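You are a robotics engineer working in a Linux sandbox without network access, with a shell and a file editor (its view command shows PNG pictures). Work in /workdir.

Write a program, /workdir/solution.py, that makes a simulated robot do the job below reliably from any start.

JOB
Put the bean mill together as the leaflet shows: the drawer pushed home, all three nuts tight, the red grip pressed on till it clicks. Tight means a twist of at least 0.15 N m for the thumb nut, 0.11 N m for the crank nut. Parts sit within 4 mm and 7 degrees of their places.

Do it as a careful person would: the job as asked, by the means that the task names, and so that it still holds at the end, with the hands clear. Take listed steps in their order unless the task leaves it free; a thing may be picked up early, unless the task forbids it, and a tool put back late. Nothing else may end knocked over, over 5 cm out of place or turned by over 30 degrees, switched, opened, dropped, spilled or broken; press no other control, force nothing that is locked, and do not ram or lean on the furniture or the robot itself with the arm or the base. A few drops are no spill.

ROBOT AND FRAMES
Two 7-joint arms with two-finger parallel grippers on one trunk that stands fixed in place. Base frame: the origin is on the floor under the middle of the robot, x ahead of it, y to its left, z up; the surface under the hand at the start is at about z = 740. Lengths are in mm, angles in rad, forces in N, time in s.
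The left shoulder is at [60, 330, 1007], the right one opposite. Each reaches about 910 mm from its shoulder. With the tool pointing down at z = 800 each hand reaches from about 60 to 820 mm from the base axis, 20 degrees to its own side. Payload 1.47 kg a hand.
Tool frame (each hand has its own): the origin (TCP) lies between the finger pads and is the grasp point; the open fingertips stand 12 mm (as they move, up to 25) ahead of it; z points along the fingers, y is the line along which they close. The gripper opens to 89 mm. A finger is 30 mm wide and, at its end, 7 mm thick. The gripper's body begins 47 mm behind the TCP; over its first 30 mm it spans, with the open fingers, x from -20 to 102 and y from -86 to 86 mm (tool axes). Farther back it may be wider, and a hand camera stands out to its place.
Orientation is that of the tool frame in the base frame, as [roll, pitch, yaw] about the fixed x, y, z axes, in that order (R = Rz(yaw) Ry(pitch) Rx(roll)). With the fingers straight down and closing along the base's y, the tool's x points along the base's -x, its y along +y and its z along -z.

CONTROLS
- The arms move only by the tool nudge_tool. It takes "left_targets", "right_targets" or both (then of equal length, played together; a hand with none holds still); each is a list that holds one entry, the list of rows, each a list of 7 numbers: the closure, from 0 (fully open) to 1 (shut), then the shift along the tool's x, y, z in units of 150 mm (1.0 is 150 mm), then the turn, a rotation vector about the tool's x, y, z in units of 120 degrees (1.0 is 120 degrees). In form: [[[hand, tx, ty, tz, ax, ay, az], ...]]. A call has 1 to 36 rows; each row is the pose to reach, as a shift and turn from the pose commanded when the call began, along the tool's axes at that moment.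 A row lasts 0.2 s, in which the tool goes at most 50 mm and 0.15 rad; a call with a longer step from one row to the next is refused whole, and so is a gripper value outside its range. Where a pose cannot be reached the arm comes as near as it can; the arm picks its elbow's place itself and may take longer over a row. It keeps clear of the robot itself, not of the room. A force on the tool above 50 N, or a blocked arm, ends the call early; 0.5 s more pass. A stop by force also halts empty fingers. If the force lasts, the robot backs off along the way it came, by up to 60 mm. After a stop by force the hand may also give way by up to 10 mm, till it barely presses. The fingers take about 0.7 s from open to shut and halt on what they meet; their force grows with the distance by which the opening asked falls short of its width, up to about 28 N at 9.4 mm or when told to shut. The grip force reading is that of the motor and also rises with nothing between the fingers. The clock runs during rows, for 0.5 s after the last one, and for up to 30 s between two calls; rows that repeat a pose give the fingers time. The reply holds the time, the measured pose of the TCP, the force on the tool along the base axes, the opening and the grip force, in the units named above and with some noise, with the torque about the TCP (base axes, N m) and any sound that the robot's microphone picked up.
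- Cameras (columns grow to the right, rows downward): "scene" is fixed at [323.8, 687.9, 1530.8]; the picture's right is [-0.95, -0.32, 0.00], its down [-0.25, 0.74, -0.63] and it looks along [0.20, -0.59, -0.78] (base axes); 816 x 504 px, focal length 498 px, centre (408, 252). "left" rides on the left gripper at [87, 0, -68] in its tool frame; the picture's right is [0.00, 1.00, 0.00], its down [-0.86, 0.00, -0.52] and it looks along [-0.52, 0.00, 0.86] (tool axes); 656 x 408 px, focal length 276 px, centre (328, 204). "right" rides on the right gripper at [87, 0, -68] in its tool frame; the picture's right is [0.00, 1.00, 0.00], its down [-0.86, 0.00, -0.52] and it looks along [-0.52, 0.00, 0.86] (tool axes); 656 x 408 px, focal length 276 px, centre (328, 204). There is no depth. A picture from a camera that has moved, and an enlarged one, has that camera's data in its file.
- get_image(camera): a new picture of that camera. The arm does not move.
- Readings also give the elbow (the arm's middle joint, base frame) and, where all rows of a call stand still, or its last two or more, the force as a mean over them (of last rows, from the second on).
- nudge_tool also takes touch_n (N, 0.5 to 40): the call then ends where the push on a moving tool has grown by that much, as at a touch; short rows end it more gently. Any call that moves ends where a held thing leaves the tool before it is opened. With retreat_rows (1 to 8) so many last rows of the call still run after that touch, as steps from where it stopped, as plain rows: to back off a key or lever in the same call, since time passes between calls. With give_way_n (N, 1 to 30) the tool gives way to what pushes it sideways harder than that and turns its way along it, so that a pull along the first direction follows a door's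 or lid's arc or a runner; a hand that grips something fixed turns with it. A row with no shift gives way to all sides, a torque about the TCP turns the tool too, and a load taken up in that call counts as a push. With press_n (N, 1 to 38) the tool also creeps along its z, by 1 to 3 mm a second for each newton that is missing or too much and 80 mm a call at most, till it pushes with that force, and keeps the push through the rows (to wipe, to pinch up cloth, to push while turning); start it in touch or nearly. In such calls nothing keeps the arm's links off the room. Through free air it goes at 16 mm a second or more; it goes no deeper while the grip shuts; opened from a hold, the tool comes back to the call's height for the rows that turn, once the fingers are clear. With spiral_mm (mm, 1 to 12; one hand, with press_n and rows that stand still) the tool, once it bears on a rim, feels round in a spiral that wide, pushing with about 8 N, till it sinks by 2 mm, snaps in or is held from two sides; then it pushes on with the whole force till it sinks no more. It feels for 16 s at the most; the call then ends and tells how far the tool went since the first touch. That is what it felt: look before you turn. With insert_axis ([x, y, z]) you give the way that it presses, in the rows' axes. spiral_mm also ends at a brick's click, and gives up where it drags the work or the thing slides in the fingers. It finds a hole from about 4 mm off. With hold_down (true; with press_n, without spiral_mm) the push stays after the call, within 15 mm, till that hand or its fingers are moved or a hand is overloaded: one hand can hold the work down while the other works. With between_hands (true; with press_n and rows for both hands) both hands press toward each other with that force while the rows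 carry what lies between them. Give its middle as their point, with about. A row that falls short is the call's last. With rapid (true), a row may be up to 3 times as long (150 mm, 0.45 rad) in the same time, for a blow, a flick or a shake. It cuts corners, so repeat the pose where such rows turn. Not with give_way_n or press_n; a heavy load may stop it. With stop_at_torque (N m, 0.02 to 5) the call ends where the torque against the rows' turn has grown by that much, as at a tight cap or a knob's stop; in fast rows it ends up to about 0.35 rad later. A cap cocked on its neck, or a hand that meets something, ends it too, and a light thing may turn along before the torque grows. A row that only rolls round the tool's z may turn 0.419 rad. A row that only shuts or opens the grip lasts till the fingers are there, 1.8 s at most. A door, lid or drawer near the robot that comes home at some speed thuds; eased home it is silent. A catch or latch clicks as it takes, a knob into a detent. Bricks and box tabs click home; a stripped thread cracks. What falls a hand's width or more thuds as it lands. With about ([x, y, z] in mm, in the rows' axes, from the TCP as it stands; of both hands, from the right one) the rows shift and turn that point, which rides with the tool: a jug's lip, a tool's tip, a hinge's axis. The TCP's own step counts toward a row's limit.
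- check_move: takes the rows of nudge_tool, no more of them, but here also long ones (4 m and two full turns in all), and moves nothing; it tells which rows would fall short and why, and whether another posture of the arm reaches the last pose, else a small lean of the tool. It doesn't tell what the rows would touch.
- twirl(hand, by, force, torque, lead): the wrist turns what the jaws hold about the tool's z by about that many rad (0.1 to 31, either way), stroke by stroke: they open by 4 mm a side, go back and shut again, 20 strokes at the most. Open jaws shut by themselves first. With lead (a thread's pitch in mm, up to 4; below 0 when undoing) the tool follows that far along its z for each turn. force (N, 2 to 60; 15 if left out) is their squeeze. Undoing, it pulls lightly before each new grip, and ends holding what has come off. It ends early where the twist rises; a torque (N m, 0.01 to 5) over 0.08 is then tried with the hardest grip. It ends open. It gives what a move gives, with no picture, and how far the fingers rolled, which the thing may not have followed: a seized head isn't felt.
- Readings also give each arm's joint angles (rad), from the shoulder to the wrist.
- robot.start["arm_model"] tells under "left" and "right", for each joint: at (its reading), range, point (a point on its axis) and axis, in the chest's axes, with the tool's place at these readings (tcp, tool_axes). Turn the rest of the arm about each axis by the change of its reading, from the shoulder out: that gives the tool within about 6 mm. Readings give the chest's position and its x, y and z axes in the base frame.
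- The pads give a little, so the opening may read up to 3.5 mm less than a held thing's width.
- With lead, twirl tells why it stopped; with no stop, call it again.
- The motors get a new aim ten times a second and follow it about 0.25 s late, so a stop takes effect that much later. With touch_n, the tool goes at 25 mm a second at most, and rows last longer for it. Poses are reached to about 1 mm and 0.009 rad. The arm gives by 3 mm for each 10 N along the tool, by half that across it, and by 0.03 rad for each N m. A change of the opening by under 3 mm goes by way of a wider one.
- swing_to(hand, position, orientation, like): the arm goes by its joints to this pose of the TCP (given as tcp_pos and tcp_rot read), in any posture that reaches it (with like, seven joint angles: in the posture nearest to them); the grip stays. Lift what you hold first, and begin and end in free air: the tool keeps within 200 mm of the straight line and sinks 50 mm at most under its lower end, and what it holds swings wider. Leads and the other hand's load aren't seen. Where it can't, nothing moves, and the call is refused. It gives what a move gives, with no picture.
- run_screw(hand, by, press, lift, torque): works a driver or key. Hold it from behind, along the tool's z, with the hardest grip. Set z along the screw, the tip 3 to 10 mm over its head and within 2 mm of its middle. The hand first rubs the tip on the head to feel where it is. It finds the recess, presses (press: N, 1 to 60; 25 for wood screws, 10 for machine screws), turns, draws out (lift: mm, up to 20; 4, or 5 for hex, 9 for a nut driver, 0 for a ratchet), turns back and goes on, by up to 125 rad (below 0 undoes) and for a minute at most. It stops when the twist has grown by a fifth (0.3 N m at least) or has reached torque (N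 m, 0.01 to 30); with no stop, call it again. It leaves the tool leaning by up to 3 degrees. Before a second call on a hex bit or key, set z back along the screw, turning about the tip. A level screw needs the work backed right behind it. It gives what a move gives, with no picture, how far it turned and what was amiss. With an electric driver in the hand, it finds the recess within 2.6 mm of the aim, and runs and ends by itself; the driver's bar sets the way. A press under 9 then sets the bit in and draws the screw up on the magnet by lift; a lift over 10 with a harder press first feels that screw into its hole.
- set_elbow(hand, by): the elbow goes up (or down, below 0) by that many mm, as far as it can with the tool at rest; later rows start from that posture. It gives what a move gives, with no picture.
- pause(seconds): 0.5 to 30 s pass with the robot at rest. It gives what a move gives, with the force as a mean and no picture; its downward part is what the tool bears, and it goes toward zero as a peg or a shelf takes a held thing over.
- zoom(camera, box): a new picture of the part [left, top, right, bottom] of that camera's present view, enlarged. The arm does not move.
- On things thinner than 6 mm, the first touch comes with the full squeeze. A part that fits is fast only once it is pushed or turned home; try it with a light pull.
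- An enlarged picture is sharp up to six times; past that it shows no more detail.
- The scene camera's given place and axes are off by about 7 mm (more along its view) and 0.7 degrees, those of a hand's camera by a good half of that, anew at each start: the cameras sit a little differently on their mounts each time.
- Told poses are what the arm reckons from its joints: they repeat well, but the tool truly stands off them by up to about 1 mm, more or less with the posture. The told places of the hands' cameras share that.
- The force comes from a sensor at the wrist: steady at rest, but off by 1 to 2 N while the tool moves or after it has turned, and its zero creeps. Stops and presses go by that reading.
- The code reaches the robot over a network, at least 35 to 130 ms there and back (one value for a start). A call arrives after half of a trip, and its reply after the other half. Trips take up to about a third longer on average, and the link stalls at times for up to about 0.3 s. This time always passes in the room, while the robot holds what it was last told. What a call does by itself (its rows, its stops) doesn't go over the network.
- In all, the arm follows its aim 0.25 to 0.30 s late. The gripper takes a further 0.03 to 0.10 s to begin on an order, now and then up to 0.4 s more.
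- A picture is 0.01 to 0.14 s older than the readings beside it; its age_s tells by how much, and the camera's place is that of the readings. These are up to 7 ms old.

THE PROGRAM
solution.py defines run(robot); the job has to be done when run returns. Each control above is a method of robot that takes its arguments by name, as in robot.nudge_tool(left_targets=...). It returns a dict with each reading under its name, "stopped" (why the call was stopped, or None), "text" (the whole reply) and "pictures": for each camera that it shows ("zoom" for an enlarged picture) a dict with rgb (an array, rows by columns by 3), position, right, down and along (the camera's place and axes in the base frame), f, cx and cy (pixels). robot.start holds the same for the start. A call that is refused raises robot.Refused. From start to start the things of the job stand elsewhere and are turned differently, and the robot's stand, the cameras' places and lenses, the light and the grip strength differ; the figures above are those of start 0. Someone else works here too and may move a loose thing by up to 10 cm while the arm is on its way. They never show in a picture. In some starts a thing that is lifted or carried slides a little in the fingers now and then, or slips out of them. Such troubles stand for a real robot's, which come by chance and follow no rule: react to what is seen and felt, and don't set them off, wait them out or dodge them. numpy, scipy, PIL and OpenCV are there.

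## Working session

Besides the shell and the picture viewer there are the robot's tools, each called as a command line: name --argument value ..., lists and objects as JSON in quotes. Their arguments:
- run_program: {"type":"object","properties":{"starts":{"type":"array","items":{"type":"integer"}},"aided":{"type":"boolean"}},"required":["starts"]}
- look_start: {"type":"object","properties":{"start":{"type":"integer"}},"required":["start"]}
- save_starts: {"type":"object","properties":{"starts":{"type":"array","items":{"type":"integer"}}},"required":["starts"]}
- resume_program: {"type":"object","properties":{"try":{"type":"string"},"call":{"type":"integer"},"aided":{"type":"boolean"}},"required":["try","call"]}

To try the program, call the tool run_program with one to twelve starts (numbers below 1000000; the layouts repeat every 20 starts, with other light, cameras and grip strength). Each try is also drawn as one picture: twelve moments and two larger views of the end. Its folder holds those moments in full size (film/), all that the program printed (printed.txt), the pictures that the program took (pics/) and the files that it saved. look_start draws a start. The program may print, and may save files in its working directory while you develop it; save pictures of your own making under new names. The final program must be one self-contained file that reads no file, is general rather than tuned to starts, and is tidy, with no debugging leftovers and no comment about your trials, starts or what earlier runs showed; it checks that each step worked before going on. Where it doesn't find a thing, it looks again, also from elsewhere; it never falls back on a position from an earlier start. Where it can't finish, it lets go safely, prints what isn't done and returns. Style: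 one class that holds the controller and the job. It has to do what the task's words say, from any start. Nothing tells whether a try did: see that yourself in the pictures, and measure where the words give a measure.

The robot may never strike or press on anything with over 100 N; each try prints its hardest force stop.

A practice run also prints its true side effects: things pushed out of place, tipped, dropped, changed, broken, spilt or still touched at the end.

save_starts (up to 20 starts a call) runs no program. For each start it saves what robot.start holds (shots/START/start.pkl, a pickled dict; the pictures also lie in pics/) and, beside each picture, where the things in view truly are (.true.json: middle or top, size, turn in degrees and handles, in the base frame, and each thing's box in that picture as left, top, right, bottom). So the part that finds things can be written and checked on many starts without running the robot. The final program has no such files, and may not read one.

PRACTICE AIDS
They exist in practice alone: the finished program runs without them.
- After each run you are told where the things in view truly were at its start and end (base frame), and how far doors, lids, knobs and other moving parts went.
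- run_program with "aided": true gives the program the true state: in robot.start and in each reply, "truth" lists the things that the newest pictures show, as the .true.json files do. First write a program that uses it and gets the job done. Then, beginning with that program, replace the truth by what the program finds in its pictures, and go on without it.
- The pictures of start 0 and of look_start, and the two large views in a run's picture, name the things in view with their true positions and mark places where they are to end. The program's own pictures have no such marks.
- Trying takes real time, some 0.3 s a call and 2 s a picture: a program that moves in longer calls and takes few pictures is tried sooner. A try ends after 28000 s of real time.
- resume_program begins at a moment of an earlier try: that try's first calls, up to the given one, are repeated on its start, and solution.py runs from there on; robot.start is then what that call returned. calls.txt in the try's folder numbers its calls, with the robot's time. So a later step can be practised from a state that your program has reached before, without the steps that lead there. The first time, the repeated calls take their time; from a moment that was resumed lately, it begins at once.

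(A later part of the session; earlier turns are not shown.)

```bash
cd /workdir && cat src/h_job.py src/z_run.py
```

```text
    # ------------------------------------------------------------------------------ the drawer

    def measure_stand(self, hand):
        """Measures the stand with the hand that is to work on it, since each arm errs in its own way."""
        stand = self.thing("stand")
        view = self.look(hand, points_of(stand))
        guesses = [stand.pose @ at(yaw=angle) for angle in np.linspace(-0.045, 0.045, 7)]
        if not self.refit(stand, [view], (3, 3, 0, 0, 0, 0.02), 8, guesses):
            raise RuntimeError("the stand is not where it was")
        return view

    def peer(self, hand, near, target):
        """Carries the held part to where, around a tool pose, the camera sees most of some points past it."""
        part = self.held[hand]

        def open_view(pose):
            view = self.camera_at(hand, pose)
            seen = in_sight(target, view.camera[:3, 3], [body(part.shape, pose @ part.grasp)])
            seen &= in_frame(view, project(view, target))
            return seen.mean() + 2 * (self.slack(hand, [pose])[0] > 0) - 0.15 * (length((pose - near)[:2, 3]) > 100)

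        back, side = unit(near[:3, 0] * (-1, -1, 0)), near[:3, 1]
        self.travel(hand, max(self.cleared(hand, [nudged(near, a * back + b * side) for a, b in PEERS]), key=open_view))

    def clear_drawer_way(self):
        """Sets aside the parts in front of the slot, and slides the stand off what must stay where it is."""
        stand, drawer = self.thing("stand"), self.thing("drawer")
        way = np.vstack([carry(at(0, y, 15), drawer.shape.cloud) for y in (-97, -60)])
        way = carry(stand.pose, np.vstack([way, surface(box(-48, 48, -138, -60, 30, 75), 5)]))
        movable = [thing for thing in self.things if thing.name not in ("leaflet", "block", "spindle")]
        fixed, own = cKDTree(self.cloud(movable)), points_of(stand)[::5]

        def room(shift):
            return min(7, fixed.query(np.vstack([way, own]) + shift, distance_upper_bound=8)[0].min())

        shift = max([np.zeros(3), *sorted(disc(LEEWAY, 4) + stand.home - stand.pose[:3, 3], key=length)], key=room)
        taboo = np.vstack([way + shift, own + shift]) if shift.any() else way
        for part in self.standing([stand] if shift.any() else [stand, drawer]):
            if part.name in SEATS and part.name != "spindle" and cKDTree(taboo).query(points_of(part))[0].min() < 7:
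                self.set_aside(part, part.pose[:2, 3], taboo)
        if length(shift) > 5 and not self.slide(stand, [nudged(stand.pose, shift)]):
            raise RuntimeError("no hand can slide the stand")

    def drawer_at(self, out, height=0.0):
        return self.thing("stand").pose @ SEATS["drawer"].pose @ at(0, -out, height)

    def put_in_drawer(self):
        hand, _ = self.fetch("drawer", [SEATS["drawer"].pose @ at(y=-90)], 80)
        stand, drawer = self.thing("stand"), self.held[hand]
        self.peer(hand, self.drawer_at(90, 60) @ inverse(drawer.grasp), carry(stand.pose, stand.shape.points))
        self.measure_stand(hand)
        self.look_at_load(hand)
        self.travel(hand, self.drawer_at(90, 60) @ inverse(drawer.grasp))
        if self.carry_to(hand, [self.drawer_at(90, 55), self.drawer_at(90, 9)], 5, touch_n=5):
            raise RuntimeError("something lies in front of the slot")
        for height in (1.5, 1.5, 0, 3):
            self.look_at_load(hand)
            self.hover(hand, self.drawer_at(89, height))
            self.carry_to(hand, [self.drawer_at(42, height)], 3, touch_n=4)
            if length(drawer.pose[:2, 3] - self.drawer_at(42)[:2, 3]) < 12:
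                break
            self.carry_to(hand, [self.drawer_at(89, height)], 5)
        else:
            raise RuntimeError("the drawer does not go into its slot")
        self.shift(hand, (0, 0, -4), 1, touch_n=3)
        self.let_go(hand, 45)
        drawer.fitted = True

    def push_drawer_home(self):
        """Pushes the knob with the edges of the fingers."""
        drawer = self.thing("drawer")
        ways = [at(0, -78, 11, yaw) @ DOWN @ at(z=-fingertip(6)) for yaw in (-PI / 2, PI / 2)]
        cost, hand, pose = self.easiest(HANDS, [drawer.pose @ way for way in ways], 6, self.cloud([drawer]))
        if cost == np.inf:
            raise RuntimeError("no hand can reach the drawer's knob")
        way, out = inverse(drawer.pose) @ pose, length(drawer.pose[:2, 3] - self.drawer_at(0)[:2, 3])
        self.make_room_for(hand)
        self.asked[hand] = 6
        self.travel(hand, self.drawer_at(out + 9, 45) @ way)
        if self.follow(hand, [self.drawer_at(out + 9) @ way], 5, touch_n=6)["stopped"]:
            raise RuntimeError("the fingers met something in front of the drawer")
        self.follow(hand, [self.drawer_at(8) @ way], 4, touch_n=5)
        self.follow(hand, [self.drawer_at(-6) @ way], 1, touch_n=4)
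        self.follow(hand, [self.drawer_at(12) @ way, self.drawer_at(12, 150) @ way, self.drawer_at(40, 170) @ way])
        self.open_to(hand, FULLY_OPEN)
        drawer.pose = self.drawer_at(0)
        views = [self.measure_stand(hand), self.look(hand, carry(drawer.pose, [(0, -50, 20)]), 40)]
        self.refit(drawer, views, (1, 1, 0, 0, 0, 0.005), 1, [self.drawer_at(out) for out in range(45)])
        if length(drawer.pose[:2, 3] - self.drawer_at(0)[:2, 3]) > 3:
            raise RuntimeError("the drawer is not home")

    # -------------------------------------------------------------------------------- stacking

    def on_course(self, name, goal, height):
        """The pose of a part on its way down to a pose on the stand, at a height above that."""
        pose = raised(self.thing("stand").pose @ goal, height)
        if name == "grip":
            pose[:2, 3] = carry(self.thing("crank").pose, (CRANK_ARM, 0, 20))[:2]
        elif height >= SEATS[name].on_spindle:
            spindle = self.thing("spindle")
            pose[:2, 3] = carry(spindle.pose, (0, 0, min(pose[2, 3] - spindle.pose[2, 3], spindle.shape.height)))[:2]
            if SEATS[name].square:
                pose = pose @ at(yaw=wrapped(yaw_of(spindle.pose) - yaw_of(pose), PI / 2))
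        return pose

    def measure_spindle(self, views):
        spindle = self.thing("spindle")
        braced = any(thing.name == "bridge" and thing.fitted for thing in self.things)
        leans = [turn(*tip / spindle.shape.height) for tip in disc(1.3 if braced else 9, 1.3)]
        if not self.refit(spindle, views, (0.5, 0.5, 0.5, 0.02, 0.02, 0.05), 1,
                          [upright(spindle.pose) @ lean for lean in leans], 0.15):
            raise RuntimeError("the spindle is not seen")
        self.refit(spindle, views, (0.3, 0.3, 0.3, 0.005, 0.005, 0.1), 0.6,
                   [spindle.pose @ at(yaw=angle) for angle in np.linspace(-PI / 4, PI / 4, 19)])

    def aim(self, hand, goal):
        """Carries the held part over its place, and measures that place from two sides and then the part."""
        part, stand = self.held[hand], self.thing("stand")
        entry = SEATS[part.name].entry

        def mouth():
            return carry(self.on_course(part.name, goal, entry), surface(box(-22, 22, -22, 22, -30, 0), 50))

        top = self.on_course(part.name, goal, entry + 22) @ inverse(part.grasp)
        self.peer(hand, top, carry(self.on_course(part.name, goal, entry), disc(10, 3)))
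        self.measure_stand(hand)
        views = [self.look(hand, mouth(), 4)]
        self.travel(hand, self.on_course(part.name, goal, entry + 22) @ inverse(part.grasp))
        views.append(self.look(hand, mouth(), 4))
        if part.name == "grip":
            self.measure_crank(views)
        elif entry > SEATS[part.name].on_spindle:
            self.measure_spindle(views)
        else:
            self.refit(stand, views, (1, 1, 0.5, 0, 0, 0.003))
        self.look_at_load(hand)

    def lower(self, hand, goal):
        """Lowers the held part by touch. Where it catches, it is lifted a little and tried a little off."""
        part = self.held[hand]
        way = SEATS[part.name]
        start, end, drift = way.entry + 3.5, way.drop or -4, np.zeros(3)

        def height():
            return part.pose[2, 3] - self.on_course(part.name, goal, 0)[2, 3]

        feelers = [feeler for feeler in FEELERS if way.lever or not feeler[2]]
        for _ in range(len(feelers)):
            ahead, aside, twist = feelers[0]
            tool = self.tool(hand)
            shift = drift + unit(tool[:3, 0] * (1, 1, 0)) * ahead + tool[:3, 1] * aside
            spin = (0, 0, twist and twist / way.lever)
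            levels = [start]
            while levels[-1] > end:
                wary = min(abs(levels[-1] - level) for level in (way.entry, way.on_spindle, 0)) < 5
                levels.append(max(end, levels[-1] - (1.2 if wary else 3)))
            course = [nudged(self.on_course(part.name, goal, level), shift, spin) for level in levels]
            self.hover(hand, course[0])
            free = self.force(hand)
            self.carry_to(hand, course[1:], 4, touch_n=4)
            push = (self.force(hand) - free) * (1, 1, 0)
            if height() >= way.caught and way.spiral:
                self.play(hand, [self.tool(hand)] * 3, press_n=4, spiral_mm=way.spiral,
                          insert_axis=(-tool[2, :3]).tolist())
            if height() < way.caught:
                return
            self.shift(hand, (0, 0, 5), 3)
            if self.look_at_load(hand):
                drift = np.zeros(3)
            elif length(push) > 1.8:
                drift = drift + 0.9 * unit(push)
            else:
                feelers.pop(0)
            start = max(height(), way.caught)
        raise RuntimeError(f"the {part.name} does not go down to its place")

    def measure_height(self, hand, part, pose):
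        """Measures how high above a pose a part sits; tells whether it is seen there."""
        part.pose = pose
        view, guesses = self.look(hand, points_of(part), 12), [raised(pose, z) for z in range(-2, 30)]
        least = 0.4 if part.name == "hopper" else 0.15
        return self.refit(part, [view], (0.4, 0.4, 2, 0, 0, 0.03), part.shape.radius / 22, guesses, least)

    def part_at(self, name, pose):
        """The part of a name that is known to sit at a pose on the stand, if there is one."""
        for part in self.standing():
            x, y, z = part.pose[:3, 3] - carry(self.thing("stand").pose, pose[:3, 3])
            if part.name == name and np.hypot(x, y) < 7 and -10 < z < 3.5 and lean_of(part.pose) < 0.15:
                return part
        return None

    def put_on(self, name, pose):
        """Puts a part on the mill from above, and gives it."""
        way = SEATS[name]
        if way.square:
            pose = pose @ at(yaw=yaw_of(self.thing("spindle").pose) - yaw_of(self.thing("stand").pose))
        step = PI / 2 if way.square else SHAPES[name].symmetry or PI / 12
        goals = [pose @ at(0, 0, way.drop, angle) for angle in np.arange(0, 2 * PI - 0.01, step)]
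        hand, goal = self.fetch(name, goals, way.entry - way.drop + 35)
        part, goal = self.held[hand], raised(goal, -way.drop)
        self.aim(hand, goal)
        self.clicked = False
        self.lower(hand, goal)
        if name == "grip":
            self.press_grip(hand)
        self.let_go(hand, way.entry - way.drop + 25)
        part.pose = place = self.on_course(name, goal, 0)
        if not (name == "grip" and self.clicked or self.measure_height(hand, part, place)):
            self.forget(part)
            raise RuntimeError(f"the {name} is not seen in its place")
        if part.pose[2, 3] > place[2, 3] + 3.5:
            raise RuntimeError(f"the {name} sits too high")
        return part

    def stack(self, name, side=0.0):
        """Sees to it that a part sits on the mill, and gives it."""
        pose = at(yaw=side) @ SEATS[name].pose
        part = self.part_at(name, pose) or self.put_on(name, pose)
        part.fitted = True
        if name == "bridge":
            spindle = self.thing("spindle")
            spindle.pose = upright(spindle.pose)
        return part

    # -------------------------------------------------------------------------------- the nuts

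    def twirl_grasp(self, nut, hands):
        way = HOLDS[nut.name]
        return self.easiest(hands, upright(nut.pose) @ grasps(way, 0), way.opening, self.cloud([nut]))

    def screw(self, name, side, angle, torque, hands=HANDS):
        """Turns a nut by an angle, or till it takes a torque, as it must if the angle outruns the thread."""
        nut, stand, start = self.stack(name, side), self.thing("stand"), at(yaw=side) @ SEATS[name].pose
        cost, hand, pose = self.twirl_grasp(nut, hands)
        if cost == np.inf:
            raise RuntimeError(f"no hand can turn the {name}")
        grasp = inverse(upright(nut.pose)) @ pose
        if len(hands) > 1:
            self.make_room_for(hand)
        self.asked[hand] = HOLDS[name].opening
        self.travel(hand, raised(pose, 45))
        self.measure_stand(hand)
        self.refit(nut, [self.look(hand, points_of(nut))], (2, 2, 0, 0, 0, 0), 3)
        goal = upright(nut.pose) @ grasp
        if self.follow(hand, [raised(goal, 20), goal], 5, touch_n=6)["stopped"]:
            raise RuntimeError(f"the fingers met something on the way to the {name}")
        self.settle(hand, goal, (0, 0, 20))
        tight, turned = False, 0.0
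        while angle - turned > 0.1 and not tight:
            reply = self.call("twirl", hand=hand, by=min(angle - turned, 30), lead=1, torque=torque)
            self.asked[hand] = self.width(hand)
            turned += max(reply["fingers rolled"], 0.5)
            tight = "torque" in (reply["stopped"] or "")
        sunk = np.clip((stand.pose @ start)[2, 3] - nut.pose[2, 3] + turned / (2 * PI), 0, THREAD)
        self.shift(hand, (0, 0, 45), 15)
        self.unwind(hand)
        self.measure_stand(hand)
        self.measure_height(hand, nut, raised(stand.pose @ start, -sunk))
        if nut.pose[2, 3] > (stand.pose @ start)[2, 3] - THREAD + 3.5 or not tight and angle > 2 * PI * THREAD:
            self.forget(nut)
            raise RuntimeError(f"the {name} has not gone down its thread")

    def unwind(self, hand):
        """Rolls the wrist back from the end of its range."""
        roll = self.state[f"{hand}_joint angles"][6]
        back = (np.clip(roll, -1.5, 1.5) - roll) * self.arms[hand].sense
        self.play(hand, [self.tool(hand) @ at(yaw=back * k / 6) for k in range(1, 7)])

    def run_down_thumb_nut(self, side):
        """Stops just short of the bridge, which would tip if one nut alone bore on it."""
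        sunk = (self.thing("stand").pose @ SEATS["thumb nut"].pose - self.stack("thumb nut", side).pose)[2, 3]
        self.screw("thumb nut", side, 2 * PI * (THREAD - 0.5 - (sunk if sunk > 2.5 else 0)), THUMB_NUT_TORQUE)

    def measure_crank(self, views, turns=np.linspace(-0.06, 0.06, 7)):
        crank = self.thing("crank")
        guesses = [crank.pose @ at(yaw=angle) for angle in turns]
        if not self.refit(crank, views, (1, 1, 0.5, 0, 0, 0.03), 2, guesses, 0.15):
            raise RuntimeError("the crank is not seen")

    def tighten_crank_nut(self):
        """The crank turns with its nut, so the other hand's shut fingers stand in its way."""
        nut, stand = self.stack("crank nut"), self.thing("stand")
        cloud = np.vstack([self.cloud(), carry(stand.pose @ at(z=188), SWEEP)])
        stops = [stand.pose @ at(yaw=side) @ at(70, 0, 178, yaw) @ DOWN @ turn(y=tilt) @ at(z=-20)
                 for side in np.arange(12) * PI / 6 for lean in (0.9, 1.2) for slant in (-0.6, 0, 0.6)
                 for yaw, tilt in ((slant, lean), (slant + PI, -lean))]
        options = []
        for hand, helper in (HANDS, HANDS[::-1]):
            away = unit(self.arms[helper].points[0] - self.arms[hand].points[0])
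            cost, _, stop = self.easiest([helper], [stop for stop in stops if stop[:3, 2] @ away < -0.45], 4, cloud)
            options.append((cost + self.twirl_grasp(nut, [hand])[0], hand, helper, stop))
        cost, hand, helper, stop = min(options, key=lambda option: option[0])
        if cost == np.inf:
            raise RuntimeError("the crank can't be held while its nut is turned")
        self.make_room_for(helper)
        self.asked[helper] = 4
        self.travel(helper, stop)
        self.screw("crank nut", 0, 70, CRANK_NUT_TORQUE, [hand])
        self.rest(hand)
        self.follow(helper, [self.tool(helper) @ at(z=-30), raised(self.tool(helper) @ at(z=-30), 70)], 15)
        self.rest(helper)

    def find_crank(self):
        """Sees which way the crank points on the stand."""
        crank = self.thing("crank")
        _, hand, pose = self.twirl_grasp(self.stack("crank nut"), HANDS)
        self.make_room_for(hand)
        self.asked[hand] = FULLY_OPEN
        self.travel(hand, raised(pose, 60))
        self.measure_stand(hand)
        crank.pose = upright(crank.pose)
        self.measure_crank([self.look(hand, carry(crank.pose, arc(90, 10)))], np.arange(0, 2 * PI, 0.015))
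        return wrapped(yaw_of(crank.pose) - yaw_of(self.thing("stand").pose))

    # -------------------------------------------------------------------------------- the grip

    def press_grip(self, hand):
        """Presses till the grip has clicked; where no click is heard, a light pull tells whether it is fast."""
        for force in (6, 12, 20, 28):
            self.play(hand, [self.tool(hand)] * 10, press_n=force)
            if self.clicked:
                return
        self.play(hand, [self.tool(hand)] * 10, press_n=1)
        fast = self.shift(hand, (0, 0, 5), 0.5, touch_n=3)["stopped"]
        self.shift(hand, (0, 0, -8), 1, touch_n=5)
        if not fast and not self.clicked:
            raise RuntimeError("the grip does not click on")

    def put_on_grip(self):
        """Turns the crank by its nut till it lies along the bridge, as in the leaflet, and puts the grip on."""
        side = self.find_crank()
        for _ in range(6):
            if abs(side) > 0.07:
                self.screw("crank nut", 0, side % (2 * PI), CRANK_NUT_TORQUE)
                side = self.find_crank()
        self.put_on("grip", at(yaw=side) @ SEATS["grip"].pose).fitted = True

    # --------------------------------------------------------------------------------- the job

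    def steps(self):
        stacked = ("bush", "ring burr", "spindle", "cone burr", "auger", "hopper", "bridge")
        return [
            ("unfold the arms", self.unfold),
            ("find the parts", self.take_stock),
            ("clear the drawer's way", self.clear_drawer_way),
            ("put in the drawer", self.put_in_drawer),
            ("push the drawer home", self.push_drawer_home),
            *((f"put on the {name}", self.stack, name) for name in stacked),
            ("put on the first thumb nut", self.stack, "thumb nut", PI),
            ("put on the second thumb nut", self.stack, "thumb nut", 0),
            ("run the first thumb nut down", self.run_down_thumb_nut, PI),
            ("tighten the second thumb nut", self.screw, "thumb nut", 0, 60, THUMB_NUT_TORQUE),
            ("tighten the first thumb nut", self.screw, "thumb nut", PI, 60, THUMB_NUT_TORQUE),
            ("put on the crank", self.stack, "crank"),
            ("put on the crank nut", self.stack, "crank nut"),
            ("tighten the crank nut", self.tighten_crank_nut),
            ("press on the grip", self.put_on_grip),
        ]

    def free_hands(self):
        for hand in sorted(HANDS, key=lambda side: -self.tool(side)[2, 3]):
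            if not self.held[hand] and self.asked[hand] == 0:
                self.open_to(hand, min(self.width(hand) + 10, FULLY_OPEN), 2)
            if self.tool(hand)[2, 3] < self.table + 300:
                self.follow(hand, self.cleared(hand, [raised(self.tool(hand), 10)], 8), 10)

    def recover(self):
        """Gets the hands free after a mishap, and sees what has changed where it happened."""
        hand = max(HANDS, key=lambda side: length(self.tool(side)[:3, 3] - self.rest_pose(side)[:3, 3]))
        place = self.tool(hand)[:2, 3]
        self.free_hands()
        load = self.held[hand]
        if load and load.name != "spindle":
            self.set_aside(load, load.home[:2])
        if not self.held[hand]:
            self.look_around(place)

    def persist(self, action, *arguments):
        """Tries a step several times; tells whether it worked."""
        for attempt in range(6):
            try:
                if attempt:
                    self.recover()
                action(*arguments)
                return True
            except Exception as trouble:
                self.report(f"Trouble: {trouble}.")
        return False

    def report(self, text):
        print(text)

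    def withdraw(self):
        self.free_hands()
        for hand in HANDS:
            load = self.held[hand]
            if load:
                self.set_aside(load, load.pose[:2, 3])
        for hand in sorted(HANDS, key=lambda side: -self.tool(side)[2, 3]):
            self.rest(hand)

    def assemble(self):
        steps = self.steps()
        while steps and self.persist(*steps[0][1:]):
            steps.pop(0)
        self.persist(self.withdraw)
        self.report("Not done: " + "; ".join(step[0] for step in steps) if steps else "The bean mill is assembled.")


def run(robot):
    BeanMill(robot).assemble()
```

```bash
cd /workdir && cat src/e_ctl.py src/g_handle.py
```

```text
# ------------------------------------------------------------------------------- the controller

class BeanMill:
    """Controls the robot through the job.

    A step that goes wrong raises RuntimeError; the step is then begun again from a fresh look.
    """

    def __init__(self, robot):
        start = robot.start
        chest = at(*start["chest position"])
        chest[:3, :3] = np.transpose(start["chest axes"])
        self.robot = robot
        self.state = dict(start)
        self.arms = {hand: make_arm(start["arm_model"][hand], chest) for hand in HANDS}
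        self.lenses = {hand: make_view(start["pictures"][hand]) for hand in HANDS}
        self.told_mount = {hand: inverse(self.tool(hand)) @ self.lenses[hand].camera for hand in HANDS}
        self.correction = {hand: np.eye(4) for hand in HANDS}
        self.asked = {hand: FULLY_OPEN for hand in HANDS}
        self.held = {hand: None for hand in HANDS}
        self.things = []
        self.last_seen = {}
        self.missed = {name: np.empty((0, 3)) for name in SHAPES}
        self.table = 740.0
        self.ground = None
        self.fence = np.zeros((1, 3))
        self.clicked = False

    # ---------------------------------------------------------------------- readings and moves

    def call(self, control, **arguments):
        try:
            reply = getattr(self.robot, control)(**arguments)
        except self.robot.Refused as refusal:
            raise RuntimeError(f"{control} was refused: {refusal}") from None
        self.state.update(reply)
        for sound in re.findall(r"\b(snap|click|pop)\b", reply["text"]):
            self.clicked = sound != "pop"
        for hand, load in self.held.items():
            if load:
                load.pose = self.tool(hand) @ load.grasp
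                if self.width(hand) < min(0.45 * load.hold.width - 0.8, 4):
                    self.held[hand] = None
                    self.forget(load)
                    raise RuntimeError(f"the {load.name} slipped out of the fingers")
        return reply

    def tool(self, hand):
        pose = at(*self.state[f"{hand}_tcp_pos"])
        pose[:3, :3] = Rotation.from_euler("xyz", self.state[f"{hand}_tcp_rot"]).as_matrix()
        return pose

    def width(self, hand):
        return self.state[f"{hand}_gripper_width"]

    def force(self, hand):
        return np.array(self.state[f"{hand}_wrist_force"])

    def slack(self, hand, poses):
        return postures(self.arms[hand], poses)[1]

    def play(self, hand, poses, **options):
        """One call that takes the tool through poses, a row for each."""
        now = inverse(self.tool(hand))
        closure = float(np.clip(1 - self.asked[hand] / FULLY_OPEN, 0, 1))
        rows = []
        for pose in poses:
            shift, spin = difference(np.eye(4), now @ pose)
            rows.append([closure, *(shift / 150).tolist(), *(spin / np.radians(120)).tolist()])
        return self.call("nudge_tool", **{f"{hand}_targets": [rows]}, **options)

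    def follow(self, hand, corners, step=40.0, **options):
        """Moves through poses in straight pieces, in as few calls as fit; ends at the first stop."""
        rows, last = [], self.tool(hand)
        for corner in corners:
            shift, spin = difference(last, corner)
            count = int(max(length(shift) / step, length(spin) / 0.13)) + 1
            rows += [nudged(last, shift * k / count, spin * k / count) for k in range(1, count + 1)]
            last = corner
        while True:
            turned = np.array([length(difference(self.tool(hand), row)[1]) for row in rows[:36]])
            count = np.argmax(np.r_[turned, PI] > 2.4)
            reply = self.play(hand, rows[:count], **options)
            rows = rows[count:]
            if not rows or reply["stopped"] or "out of reach" in reply["text"]:
                return reply

    def shift(self, hand, vector, step=40.0, **options):
        return self.follow(hand, [nudged(self.tool(hand), vector)], step, **options)

    def open_to(self, hand, opening, rows=1):
        self.asked[hand] = opening
        return self.play(hand, [self.tool(hand)] * rows)

    def settle(self, hand, goal, spot=(0, 0, 0)):
        """Corrects the tool's pose until a spot that rides on it is where the goal puts it."""
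        for enough in (0.3, 0.4, 0.55, 0.7):
            now = self.tool(hand)
            miss = carry(goal, spot) - carry(now, spot)
            if length(miss * (1, 1, 0.3)) < enough:
                return
            self.play(hand, [nudged(now, miss * 0.8)] * 2)

    def cloud(self, without=()):
        """Points on all that the hands must keep clear of."""
        return np.vstack([self.fence] + [points_of(thing) for thing in self.standing(without)])

    def standing(self, without=()):
        return [thing for thing in self.things if all(thing is not other for other in (*without, *self.held.values()))]

    def crossing(self, hand, start, goal):
        """The way between two tool poses, round the shoulder and within the wrist's range."""
        arm, shift = self.arms[hand], goal[:3, 3] - start[:3, 3]
        shoulder = arm.points[0, :2]
        nearest = min(280, length(start[:2, 3] - shoulder), length(goal[:2, 3] - shoulder))
        tipping = unit(np.cross(start[:3, 2], goal[:3, 2])) * lean_of(inverse(start) @ goal)
        short, ways = yaw_of(inverse(nudged(start, 0, tipping)) @ goal), []
        for roll in (short, short - 2 * PI, short + 2 * PI):
            count = int(max(length(shift) / 28, np.hypot(roll, length(tipping)) / 0.105)) + 1
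            way = [nudged(start, shift * s, tipping * s) @ at(yaw=roll * s) for s in np.linspace(0, 1, count + 1)]
            for pose in way:
                out = pose[:2, 3] - shoulder
                pose[:2, 3] = shoulder + out * max(1, nearest / length(out))
                from_ends = min(length(pose[:2, 3] - end[:2, 3]) for end in (start, goal))
                pose[2, 3] = max(pose[2, 3], self.table + min(3 * from_ends, 130))
            wrist = np.unwrap(np.r_[self.state[f"{hand}_joint angles"][6], postures(arm, way)[0][:, 6]])[1:]
            excess = wrist - np.clip(wrist, min(-2.6, wrist[0], wrist[-1]), max(2.6, wrist[0], wrist[-1]))
            way = [pose @ at(yaw=-arm.sense * angle) for pose, angle in zip(way, excess)]
            ways.append((abs(wrist[-1]) > PI, len(way), way))
        return min(ways, key=lambda entry: entry[:2])[2]

    def cleared(self, hand, poses, margins=16.0):
        """Some tool poses, each raised till the hand and its load clear everything by its margin."""
        load, cloud, result = self.held[hand], self.cloud(), []
        tree, opening = cKDTree(cloud), max(self.width(hand), self.asked[hand])

        def gap(pose):
            points = carry(pose @ load.grasp, load.shape.cloud) if load else carry(pose, [(0, 0, 20)])
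            return min(hand_gap(pose, opening, cloud, 1), tree.query(points, distance_upper_bound=30)[0].min())

        for pose, margin in zip(poses, np.broadcast_to(margins, len(poses))):
            while gap(pose) < margin and pose[2, 3] < self.table + 420:
                pose = raised(pose, 6)
            result.append(pose)
        return result

    def travel(self, hand, goal):
        """Goes to a pose in an arch over all that stands in the way."""
        way = self.crossing(hand, self.tool(hand), goal)
        numbers = np.arange(len(way))
        way = self.cleared(hand, way, np.minimum(8 * np.minimum(numbers, numbers[::-1]), 20))
        heights = maximum_filter1d([pose[2, 3] for pose in way], 3)
        arch = np.minimum(np.maximum.accumulate(heights), np.maximum.accumulate(heights[::-1])[::-1])
        way = [raised(pose, height - pose[2, 3]) for pose, height in zip(way, arch)]
        reply = self.follow(hand, [way[0], *way, way[-1], goal], 32 if self.held[hand] else 45)
        if reply["stopped"] or length(self.tool(hand)[:3, 3] - goal[:3, 3]) > 5:
            raise RuntimeError(f"the {hand} hand did not get where it was sent")
        self.lift_elbow(hand)

    def lift_elbow(self, hand):
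        """Brings the elbow back up where it has drifted to the side."""
        _, pitch, twist = self.state[f"{hand}_joint angles"][:3]
        if abs(np.sin(pitch) * np.sin(twist)) > 0.5:
            self.call("set_elbow", hand=hand, by=200)

    # --------------------------------------------------------------------------------- looking

    def camera_at(self, hand, tool):
        """The whole view that a hand's camera has from a tool pose, without a picture."""
        lens = self.lenses[hand]
        return SimpleNamespace(camera=tool @ self.told_mount[hand] @ self.correction[hand], f=lens.f,
                               centre=lens.centre, size=lens.size)

    def look(self, hand, points=None, margin=10.0):
        """Takes a picture, enlarged to some points and a margin round them."""
        if points is None:
            picture = self.call("get_image", camera=hand)["pictures"][hand]
        else:
            whole = self.camera_at(hand, self.tool(hand))
            pixels = np.clip(project(whole, points), 0, whole.size)
            extent = np.ptp(pixels, axis=0) + 2 * margin * pixels_per_mm(whole, np.mean(points, axis=0))
            half = whole.size / 2 * np.clip((extent / whole.size).max(), 1 / 6, 1)
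            middle = np.clip((pixels.min(0) + pixels.max(0)) / 2, half, whole.size - half)
            picture = self.call("zoom", camera=hand, box=np.r_[middle - half, middle + half].tolist())
            picture = picture["pictures"]["zoom"]
        view = make_view(picture, self.correction[hand])
        view.hand, view.covers = hand, [body(hand_shape(self.width(hand)), self.tool(hand)), *self.standing()]
        view.covers += [body(load.shape, load.pose) for load in self.held.values() if load]
        return view

    def calibrate(self, hand, least):
        """Finds how a camera truly sits on its mount, from where it sees the open fingers."""
        tool, fingers = self.tool(hand), finger_shape(self.width(hand))
        views = [self.look(hand, half, 12) for half in np.array_split(carry(tool, fingers.points), 2)]
        for view in views:
            view.covers = []
        camera, found = views[0].camera, []
        for roll in (-0.014, -0.007, 0, 0.007, 0.014):
            for nearest in range(-21, 21, 7):
                poses = [moved_in(camera, tool, (0, 0, nearest + depth, 0, 0, roll)) for depth in range(7)]
                seen = search(fingers, poses, disc(14, 0.5) @ camera[:3, :3].T, views, 0.5)
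                seen = fit(fingers, seen, views, (5, 5, 5, 0.01, 0.01, 0.01), 1.0)
                found.append((agreement(fingers, seen, views, 0.1), seen))
        score, seen = best_of(found)
        if score < least:
            return False
        self.correction[hand] = self.correction[hand] @ inverse(camera) @ tool @ inverse(seen) @ camera
        return True

    def rest_pose(self, hand):
        shoulder = self.arms[hand].points[0]
        side = np.sign(shoulder[1])
        return at(shoulder[0] + 290, shoulder[1] + 110 * side, self.table + 340, PI) @ DOWN

    def unfold(self):
        """Moves both hands aside and up, into the elbow-up posture that all planning assumes."""
        for hand in HANDS:
            self.shift(hand, self.rest_pose(hand)[:3, 3] - self.tool(hand)[:3, 3])
        for hand in HANDS:
            self.swing(hand, self.rest_pose(hand))

    def swing(self, hand, goal):
        self.call("swing_to", hand=hand, position=goal[:3, 3].tolist(),
                  orientation=Rotation.from_matrix(goal[:3, :3]).as_euler("xyz").tolist(),
                  like=postures(self.arms[hand], [goal])[0][0].tolist())

    def flipped(self, hand):
        return abs(self.state[f"{hand}_joint angles"][4]) > 1.6

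    def rest(self, hand):
        if length(self.tool(hand)[:3, 3] - self.rest_pose(hand)[:3, 3]) > 20:
            self.travel(hand, self.rest_pose(hand))
        if self.flipped(hand) or abs(self.state[f"{hand}_joint angles"][2]) > 1.0:
            self.swing(hand, self.rest_pose(hand))

    def make_room_for(self, hand):
        """Takes the other hand out of the way, and this one out of a posture with the wrist bent the wrong way."""
        self.rest(HANDS[hand == "left"])
        if self.flipped(hand) and not self.held[hand]:
            self.rest(hand)

    # -------------------------------------------------------------------------------- planning

    def effort(self, hand, poses, opening, cloud, rise, slant=1.05):
        """How awkward it is to come down on each of an array of tool poses; infinite where it can't be done."""
        costs = np.full(poses.shape[:-2], np.inf)
        steep = (poses[..., 2, 2] < -np.cos(slant)) & (np.abs(poses[..., 2, 1]) < 0.8)
        if not steep.any():
            return costs
        _, first, back = np.unique(poses[steep].round(2) + 0, axis=0, return_index=True, return_inverse=True)
        distinct = poses[steep][first]
        joints, slack = postures(self.arms[hand], np.concatenate([distinct, raised(distinct, rise)]))
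        slack, (bend, roll) = slack.reshape(2, -1).min(0), np.abs(joints[:len(distinct), 5:].T)
        across = -np.sign(self.arms[hand].points[0, 1]) * distinct[:, 1, 3]
        cost = 3 * np.maximum(0.3 - np.minimum(slack, bend), 0) + 0.15 * roll + np.maximum(across, 0) / 300
        for number, pose in enumerate(distinct):
            possible = slack[number] > 0 and across[number] < 260 and hand_bottom(pose, opening) > self.table
            gap = hand_gap(pose, opening, cloud) if possible else 0
            cost[number] += 12 / gap + 6 * abs(pose[2, 1]) if gap > 3 else np.inf
        costs[steep] = cost[back.ravel()]
        return costs

    def easiest(self, hands, poses, opening, cloud):
        """The cost, the hand and the pose for the least awkward of some tool poses."""
        costs = np.array([self.effort(hand, np.array(poses), opening, cloud, 60, 1.25) for hand in hands])
        hand, number = np.unravel_index(costs.argmin(), costs.shape)
        return costs.min(), hands[hand], poses[number]

    def holder(self, part):
        return next((hand for hand in HANDS if self.held[hand] is part), None)

    def choices(self, part, spare_holds):
        """The ways to grip a part: an extra cost, the hold and its grasps."""
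        if self.holder(part):
            yield 0, part.hold, inverse(part.grasp)[None]
            return
        for number, way in enumerate([HOLDS[part.name], *spare_holds]):
            for tilt in (0, 0.25, -0.25, 0.4, 0.55, -0.55):
                yield max(4 * tilt, -6 * tilt) + 3 * number, way, grasps(way, tilt)
        if lean_of(part.pose) > (2.3 if part.name == "crank" else TUMBLED):
            way = hold(WAISTS[part.name][0], None)
            for extra, inset, depth in ((0, 0, 8), (1.5, 10, 6), (4, 13, 3)):
                options = level_roll(part.pose) @ turning_grasps(part.name, inset, depth)
                yield extra, way, options[[hand_gap(grasp, way.opening, part.shape.cloud) > 3 for grasp in options]]
        height = part.shape.cloud[length(part.shape.cloud[:, :2]) < 50, 2].max()
        if lean_of(part.pose) > TUMBLED and height < 60:
            yield 5, hold(height, None), level_roll(part.pose) @ endwise_grasps(height)

    def plan(self, part, goals, rise, spare_holds):
        """The easiest way to take a part to one of some poses, or None: its cost, hand, hold, grasp and goal."""
        threaded = part.name in ("cone burr", "auger") and goals[0][2, 3] > self.table + 60
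        cloud, best = self.cloud([part, self.thing("spindle")] if threaded else [part]), None
        for extra, way, options in self.choices(part, spare_holds):
            for hand in [self.holder(part)] if self.holder(part) else HANDS:
                if best and best.cost < extra + 0.6:
                    continue
                taking = np.full(len(options), float(extra))
                if not self.holder(part):
                    taking += self.effort(hand, part.pose @ options, way.opening, cloud, 70)
                usable = options[np.isfinite(taking)]
                cost = self.effort(hand, np.array(goals)[:, None] @ usable, way.width + 9, cloud, rise)
                cost += taking[np.isfinite(taking)]
                if cost.min(initial=np.inf) < (best.cost if best else np.inf):
                    goal, grasp = np.unravel_index(cost.argmin(), cost.shape)
                    best = SimpleNamespace(cost=cost.min(), hand=hand, hold=way, grasp=usable[grasp], goal=goals[goal])
        return best

    def room_for(self, thing, pose, others):
        """How far a thing at a pose is from a tree of level points, up to 40 mm; 0 if it might be off the table."""
        points = carry(pose, thing.shape.cloud[::len(thing.shape.cloud) // 80 + 1])[:, :2]
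        on_table = (points @ self.ground[:, :2].T + self.ground[:, 2]).max() < 0
        return min(others.query(points, distance_upper_bound=40)[0].min(), 40) if on_table else 0

    def free_places(self, part, attitudes, near, taboo):
        """Groups of poses in which a part can rest clear of all else and of some taboo points, the best first."""
        others = cKDTree(np.vstack([self.cloud([part]), taboo])[:, :2])
        level = self.table + (11 if lean_of(part.pose) > TUMBLED else 0)
        attitudes, places = [resting(part.shape, attitude) for attitude in attitudes], []
        for x, y, _ in disc(400, 20) + (*near, 0):
            poses = at(x, y, level) @ attitudes
            rooms = np.array([self.room_for(part, pose, others) for pose in poses])
            if rooms.max() > 12:
                places.append((np.hypot(x - near[0], y - near[1]) - 5 * rooms.max(), poses[rooms > 0.8 * rooms.max()]))
        places = [poses for _, poses in sorted(places, key=lambda entry: entry[0])]
        return [np.vstack(group) for group in (places[:4], places[4:40:4], places[40:400:30]) if group]

    def can_raise(self, part, lying, cloud):
        """Whether a hand can come at a lying part from the side of its top, to stand it up."""
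        spot = at(*carry(lying, part.shape.middle), np.arctan2(lying[1, 2], lying[0, 2])) @ turn(y=0.75)
        poses = [spot @ at(yaw=side) @ DOWN @ at(z=-25) for side in (0, PI)]
        return self.easiest(HANDS, poses, WAISTS[part.name][0] + 14, cloud)[0] < 3

    def resting_places(self, part, near, taboo):
        """Groups of poses in which to put a part down, as nearly upright as a quarter turn can bring it.

        One that has tumbled may else go on its side, or as it is, to a place where it is easier to get at.
        """
        turns, lean = np.array([at(yaw=angle) for angle in np.arange(8) * PI / 4]), lean_of(part.pose)
        if part.name == "spindle":
            if self.holder(part):
                yield raised(self.thing("block").pose, 4) @ turns
        elif part.name in BARS and lean > BARS[part.name]:
            tipped = part.pose @ turn(x=-np.copysign(0.8, part.pose[2, 1]))
            yield from self.free_places(part, turns @ tipped, near, taboo)
        elif lean < 2:
            for angle in sorted({min(lean, 1.5), min(lean, 1.25)}, reverse=True):
                righted = nudged(part.pose, 0, unit(np.cross(part.pose[:3, 2], (0, 0, 1))) * angle)
                yield from self.free_places(part, turns @ righted, near, taboo)
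        if lean > TUMBLED:
            side = turn(y=lean - 1.5) if lean > 2.5 else SIDES[part.name]
            sides = np.vstack([heading @ side @ turns for heading in turns[::2]]) @ inverse(level_roll(part.pose))
            cloud, taboo = self.cloud([part]), np.vstack([taboo, points_of(part)])
            for group in self.free_places(part, turns @ part.pose if part.name in BARS else sides, near, taboo):
                yield [pose for pose in group if self.can_raise(part, pose, cloud)]
            yield from self.free_places(part, turns @ part.pose, near, taboo)

    # -------------------------------------------------------------------------------- handling

    def measure_part(self, hand, part):
        form = part.shape
        if abs(part.pose[2, 2]) < 0.97 or part.name in ("stand", "block", "drawer", "bridge", "crank"):
            turns = np.linspace(-0.08, 0.08, 7)
        else:
            turns = yaws(form, 1.5)
        view = self.look(hand, points_of(part), 12)
        if not self.refit(part, [view], (3, 3, 0, 0, 0, 0.1), 7, [nudged(part.pose, 0, (0, 0, yaw)) for yaw in turns]):
            self.missed[part.name] = np.vstack([self.missed[part.name], carry(part.pose, form.middle)])
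            self.forget(part)
            raise RuntimeError(f"the {part.name} is not where it was")

    def close_on(self, part, plan, clear):
        hand, way, goal = plan.hand, plan.hold, part.pose @ plan.grasp
        self.follow(hand, [drawn_back(goal, clear)])
        touched = self.follow(hand, [drawn_back(goal, 0.5)], 5, touch_n=6)["stopped"]
        if touched and self.tool(hand)[2, 3] > goal[2, 3] + 2.5:
            raise RuntimeError(f"the fingers met something on the way to the {part.name}")
        self.open_to(hand, 0, 2)
        if abs(self.width(hand) + 1 - way.width) > way.leeway:
            raise RuntimeError(f"the fingers did not close on the {part.name}")
        part.grasp = inverse(self.tool(hand)) @ part.pose
        part.grasp[1, 3] = inverse(plan.grasp)[1, 3]
        part.hold, self.held[hand] = way, part

    def take_hold(self, part, goals, rise, spare_holds=()):
        """Grips a part so that it can go to one of some poses; gives the plan, or None if there is no way to."""
        for _ in range(3):
            plan = self.plan(part, goals, rise, spare_holds)
            if plan is None or self.holder(part):
                return plan
            planned = part.pose @ plan.grasp
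            clear = points_of(part)[:, 2].max() - hand_bottom(planned, plan.hold.opening) + 6
            self.make_room_for(plan.hand)
            self.asked[plan.hand] = plan.hold.opening
            self.travel(plan.hand, drawn_back(planned, clear + 25))
            self.measure_part(plan.hand, part)
            if length(difference(planned, part.pose @ plan.grasp)[1]) < 0.3:
                self.close_on(part, plan, clear)
                return plan
        raise RuntimeError(f"it is not clear how the {part.name} is turned")

    def pick_up(self, part, goals, rise, spare_holds=()):
        """Like take_hold, and lifts the part."""
        lifted, plan = self.holder(part), self.take_hold(part, goals, rise, spare_holds)
        if plan is None or lifted:
            return plan
        hand, tool = plan.hand, self.tool(plan.hand)
        if self.follow(hand, self.cleared(hand, [raised(tool, 30)], 8), 8, touch_n=14)["stopped"]:
            self.follow(hand, [tool], 3, touch_n=20)
            self.let_go(hand, 10)
            raise RuntimeError(f"the {part.name} is stuck")
        return plan

    def look_at_load(self, hand):
        """Checks how the held part sits in the fingers; tells whether it has slid."""
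        part, tool = self.held[hand], self.tool(hand)
        view = self.look(hand, points_of(part), 12)
        score, pose = in_fingers(part.shape, part.pose, view, tool)
        if score < 0.18:
            raise RuntimeError(f"the {part.name} is not seen in the fingers")
        same = fit(part.shape, part.pose, [view], (0.5, 0.5, 0, 0, 0, 0), 1.0, view.camera)
        slid = agreement(part.shape, same, [view], 0.3) < score - 0.06
        part.pose = pose if slid else same
        part.grasp = inverse(tool) @ part.pose
        return slid

    def let_go(self, hand, rise):
        part, self.held[hand] = self.held[hand], None
        self.open_to(hand, max(part.hold.width, self.width(hand)) + 9, 2)
        self.follow(hand, [drawn_back(self.tool(hand), rise)], 15)

    def carry_to(self, hand, poses, step=40.0, **options):
        """Moves the held part through poses; tells whether it met something."""
        grasp = inverse(self.held[hand].grasp)
        return bool(self.follow(hand, [pose @ grasp for pose in poses], step, **options)["stopped"])

    def hover(self, hand, pose):
        """Brings the held part exactly to a pose."""
        grasp = self.held[hand].grasp
        self.carry_to(hand, [pose], 12)
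        self.settle(hand, pose @ inverse(grasp), grasp[:3, 3])

    def set_aside(self, part, near, taboo=np.empty((0, 3)), tries=3):
        """Puts a part on a free place of the table, upright if it can; tells whether there is a way to."""
        sure, spare_holds = self.stands(part.pose), SPARE_HOLDS.get(part.name, ())
        groups = (goals for goals in self.resting_places(part, near, taboo) if len(goals))
        plan = next(filter(None, (self.pick_up(part, goals, 60, spare_holds) for goals in groups)), None)
        if plan is None:
            return False
        hand, goal = plan.hand, plan.goal
        self.travel(hand, raised(goal, 30) @ inverse(part.grasp))
        try:
            self.look_at_load(hand)
        except RuntimeError:
            if not self.held[hand]:
                raise
            sure = False
        self.hover(hand, raised(goal, 25))
        if self.carry_to(hand, [raised(goal, 8)], 4, touch_n=5):
            if tries > 1:
                self.shift(hand, (0, 0, 30), 8)
                return self.set_aside(part, near, np.vstack([taboo, points_of(part)]), tries - 1)
        else:
            self.carry_to(hand, [raised(goal, -18)], 1.5, touch_n=4)
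        self.let_go(hand, part.shape.height + 20)
        if sure and self.stands(part.pose):
            part.pose = goal
        else:
            self.forget(part)
            self.look_around(goal[:2, 3])
        return True

    def slide(self, thing, goals):
        """Slides the stand or the block over the table to one of some poses; tells whether there is a way to."""
        before, plan = thing.pose, self.take_hold(thing, goals, 60)
        if plan is None:
            return False
        self.shift(plan.hand, (plan.goal[:3, 3] - thing.pose[:3, 3]) * (1, 1, 0), 3)
        self.let_go(plan.hand, thing.shape.height - plan.hold.spot[2] + 20)
        thing.pose, after = before, thing.pose
        self.relocate(thing, at(*after[:2, 3], before[2, 3], yaw_of(after)))
        return True

    def thin_out(self, part):
        """Moves the nearest thing that hems a part in; tells whether there is one that can be moved."""
        own = cKDTree(points_of(part)[:, :2])
        gaps = [(own.query(points_of(thing)[:, :2])[0].min(), thing) for thing in self.standing([part])]
        for gap, thing in sorted((entry for entry in gaps if entry[0] < 70), key=lambda entry: entry[0]):
            if thing.name == "block" or thing.name == "stand" and not self.part_at("spindle", SEATS["spindle"].pose):
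                riders = [other for other in self.things if other.name == "spindle" or other.fitted]
                others = cKDTree(self.cloud([thing, part, *riders])[:, :2])
                goals = [at(*thing.home + shift, yaw_of(thing.pose)) for shift in disc(LEEWAY, 6)]
                goals = [goal for goal in goals if self.room_for(thing, goal, own) > gap + 5
                         and self.room_for(thing, goal, others) > 6 and length((goal - thing.pose)[:2, 3]) > 10]
                if goals and self.slide(thing, sorted(goals, key=lambda goal: -length((goal - part.pose)[:2, 3]))[:3]):
                    return True
            elif thing.name in SEATS and thing.name != "spindle" and not thing.fitted:
                if self.set_aside(thing, thing.pose[:2, 3], disc(70 + part.shape.radius, 10) + points_of(part).mean(0)):
                    return True
        return False

    def fetch(self, name, goals, rise):
        """Takes up a loose part so that it can go to one of some poses on the stand; gives the hand and that pose."""
        awkward = np.empty((0, 3))
        for _ in range(7):
            part, stand = self.thing(name, False), self.thing("stand").pose
            if name == "spindle" or self.holder(part) or self.stands(part.pose):
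                plan = self.pick_up(part, [stand @ goal for goal in goals], rise)
                if plan:
                    return plan.hand, inverse(stand) @ plan.goal
                awkward = np.vstack([awkward, points_of(part)])
            if not (self.set_aside(part, BETWEEN_HANDS, awkward) or self.thin_out(part)):
                break
        raise RuntimeError(f"no hand can take the {name} to its place")
```

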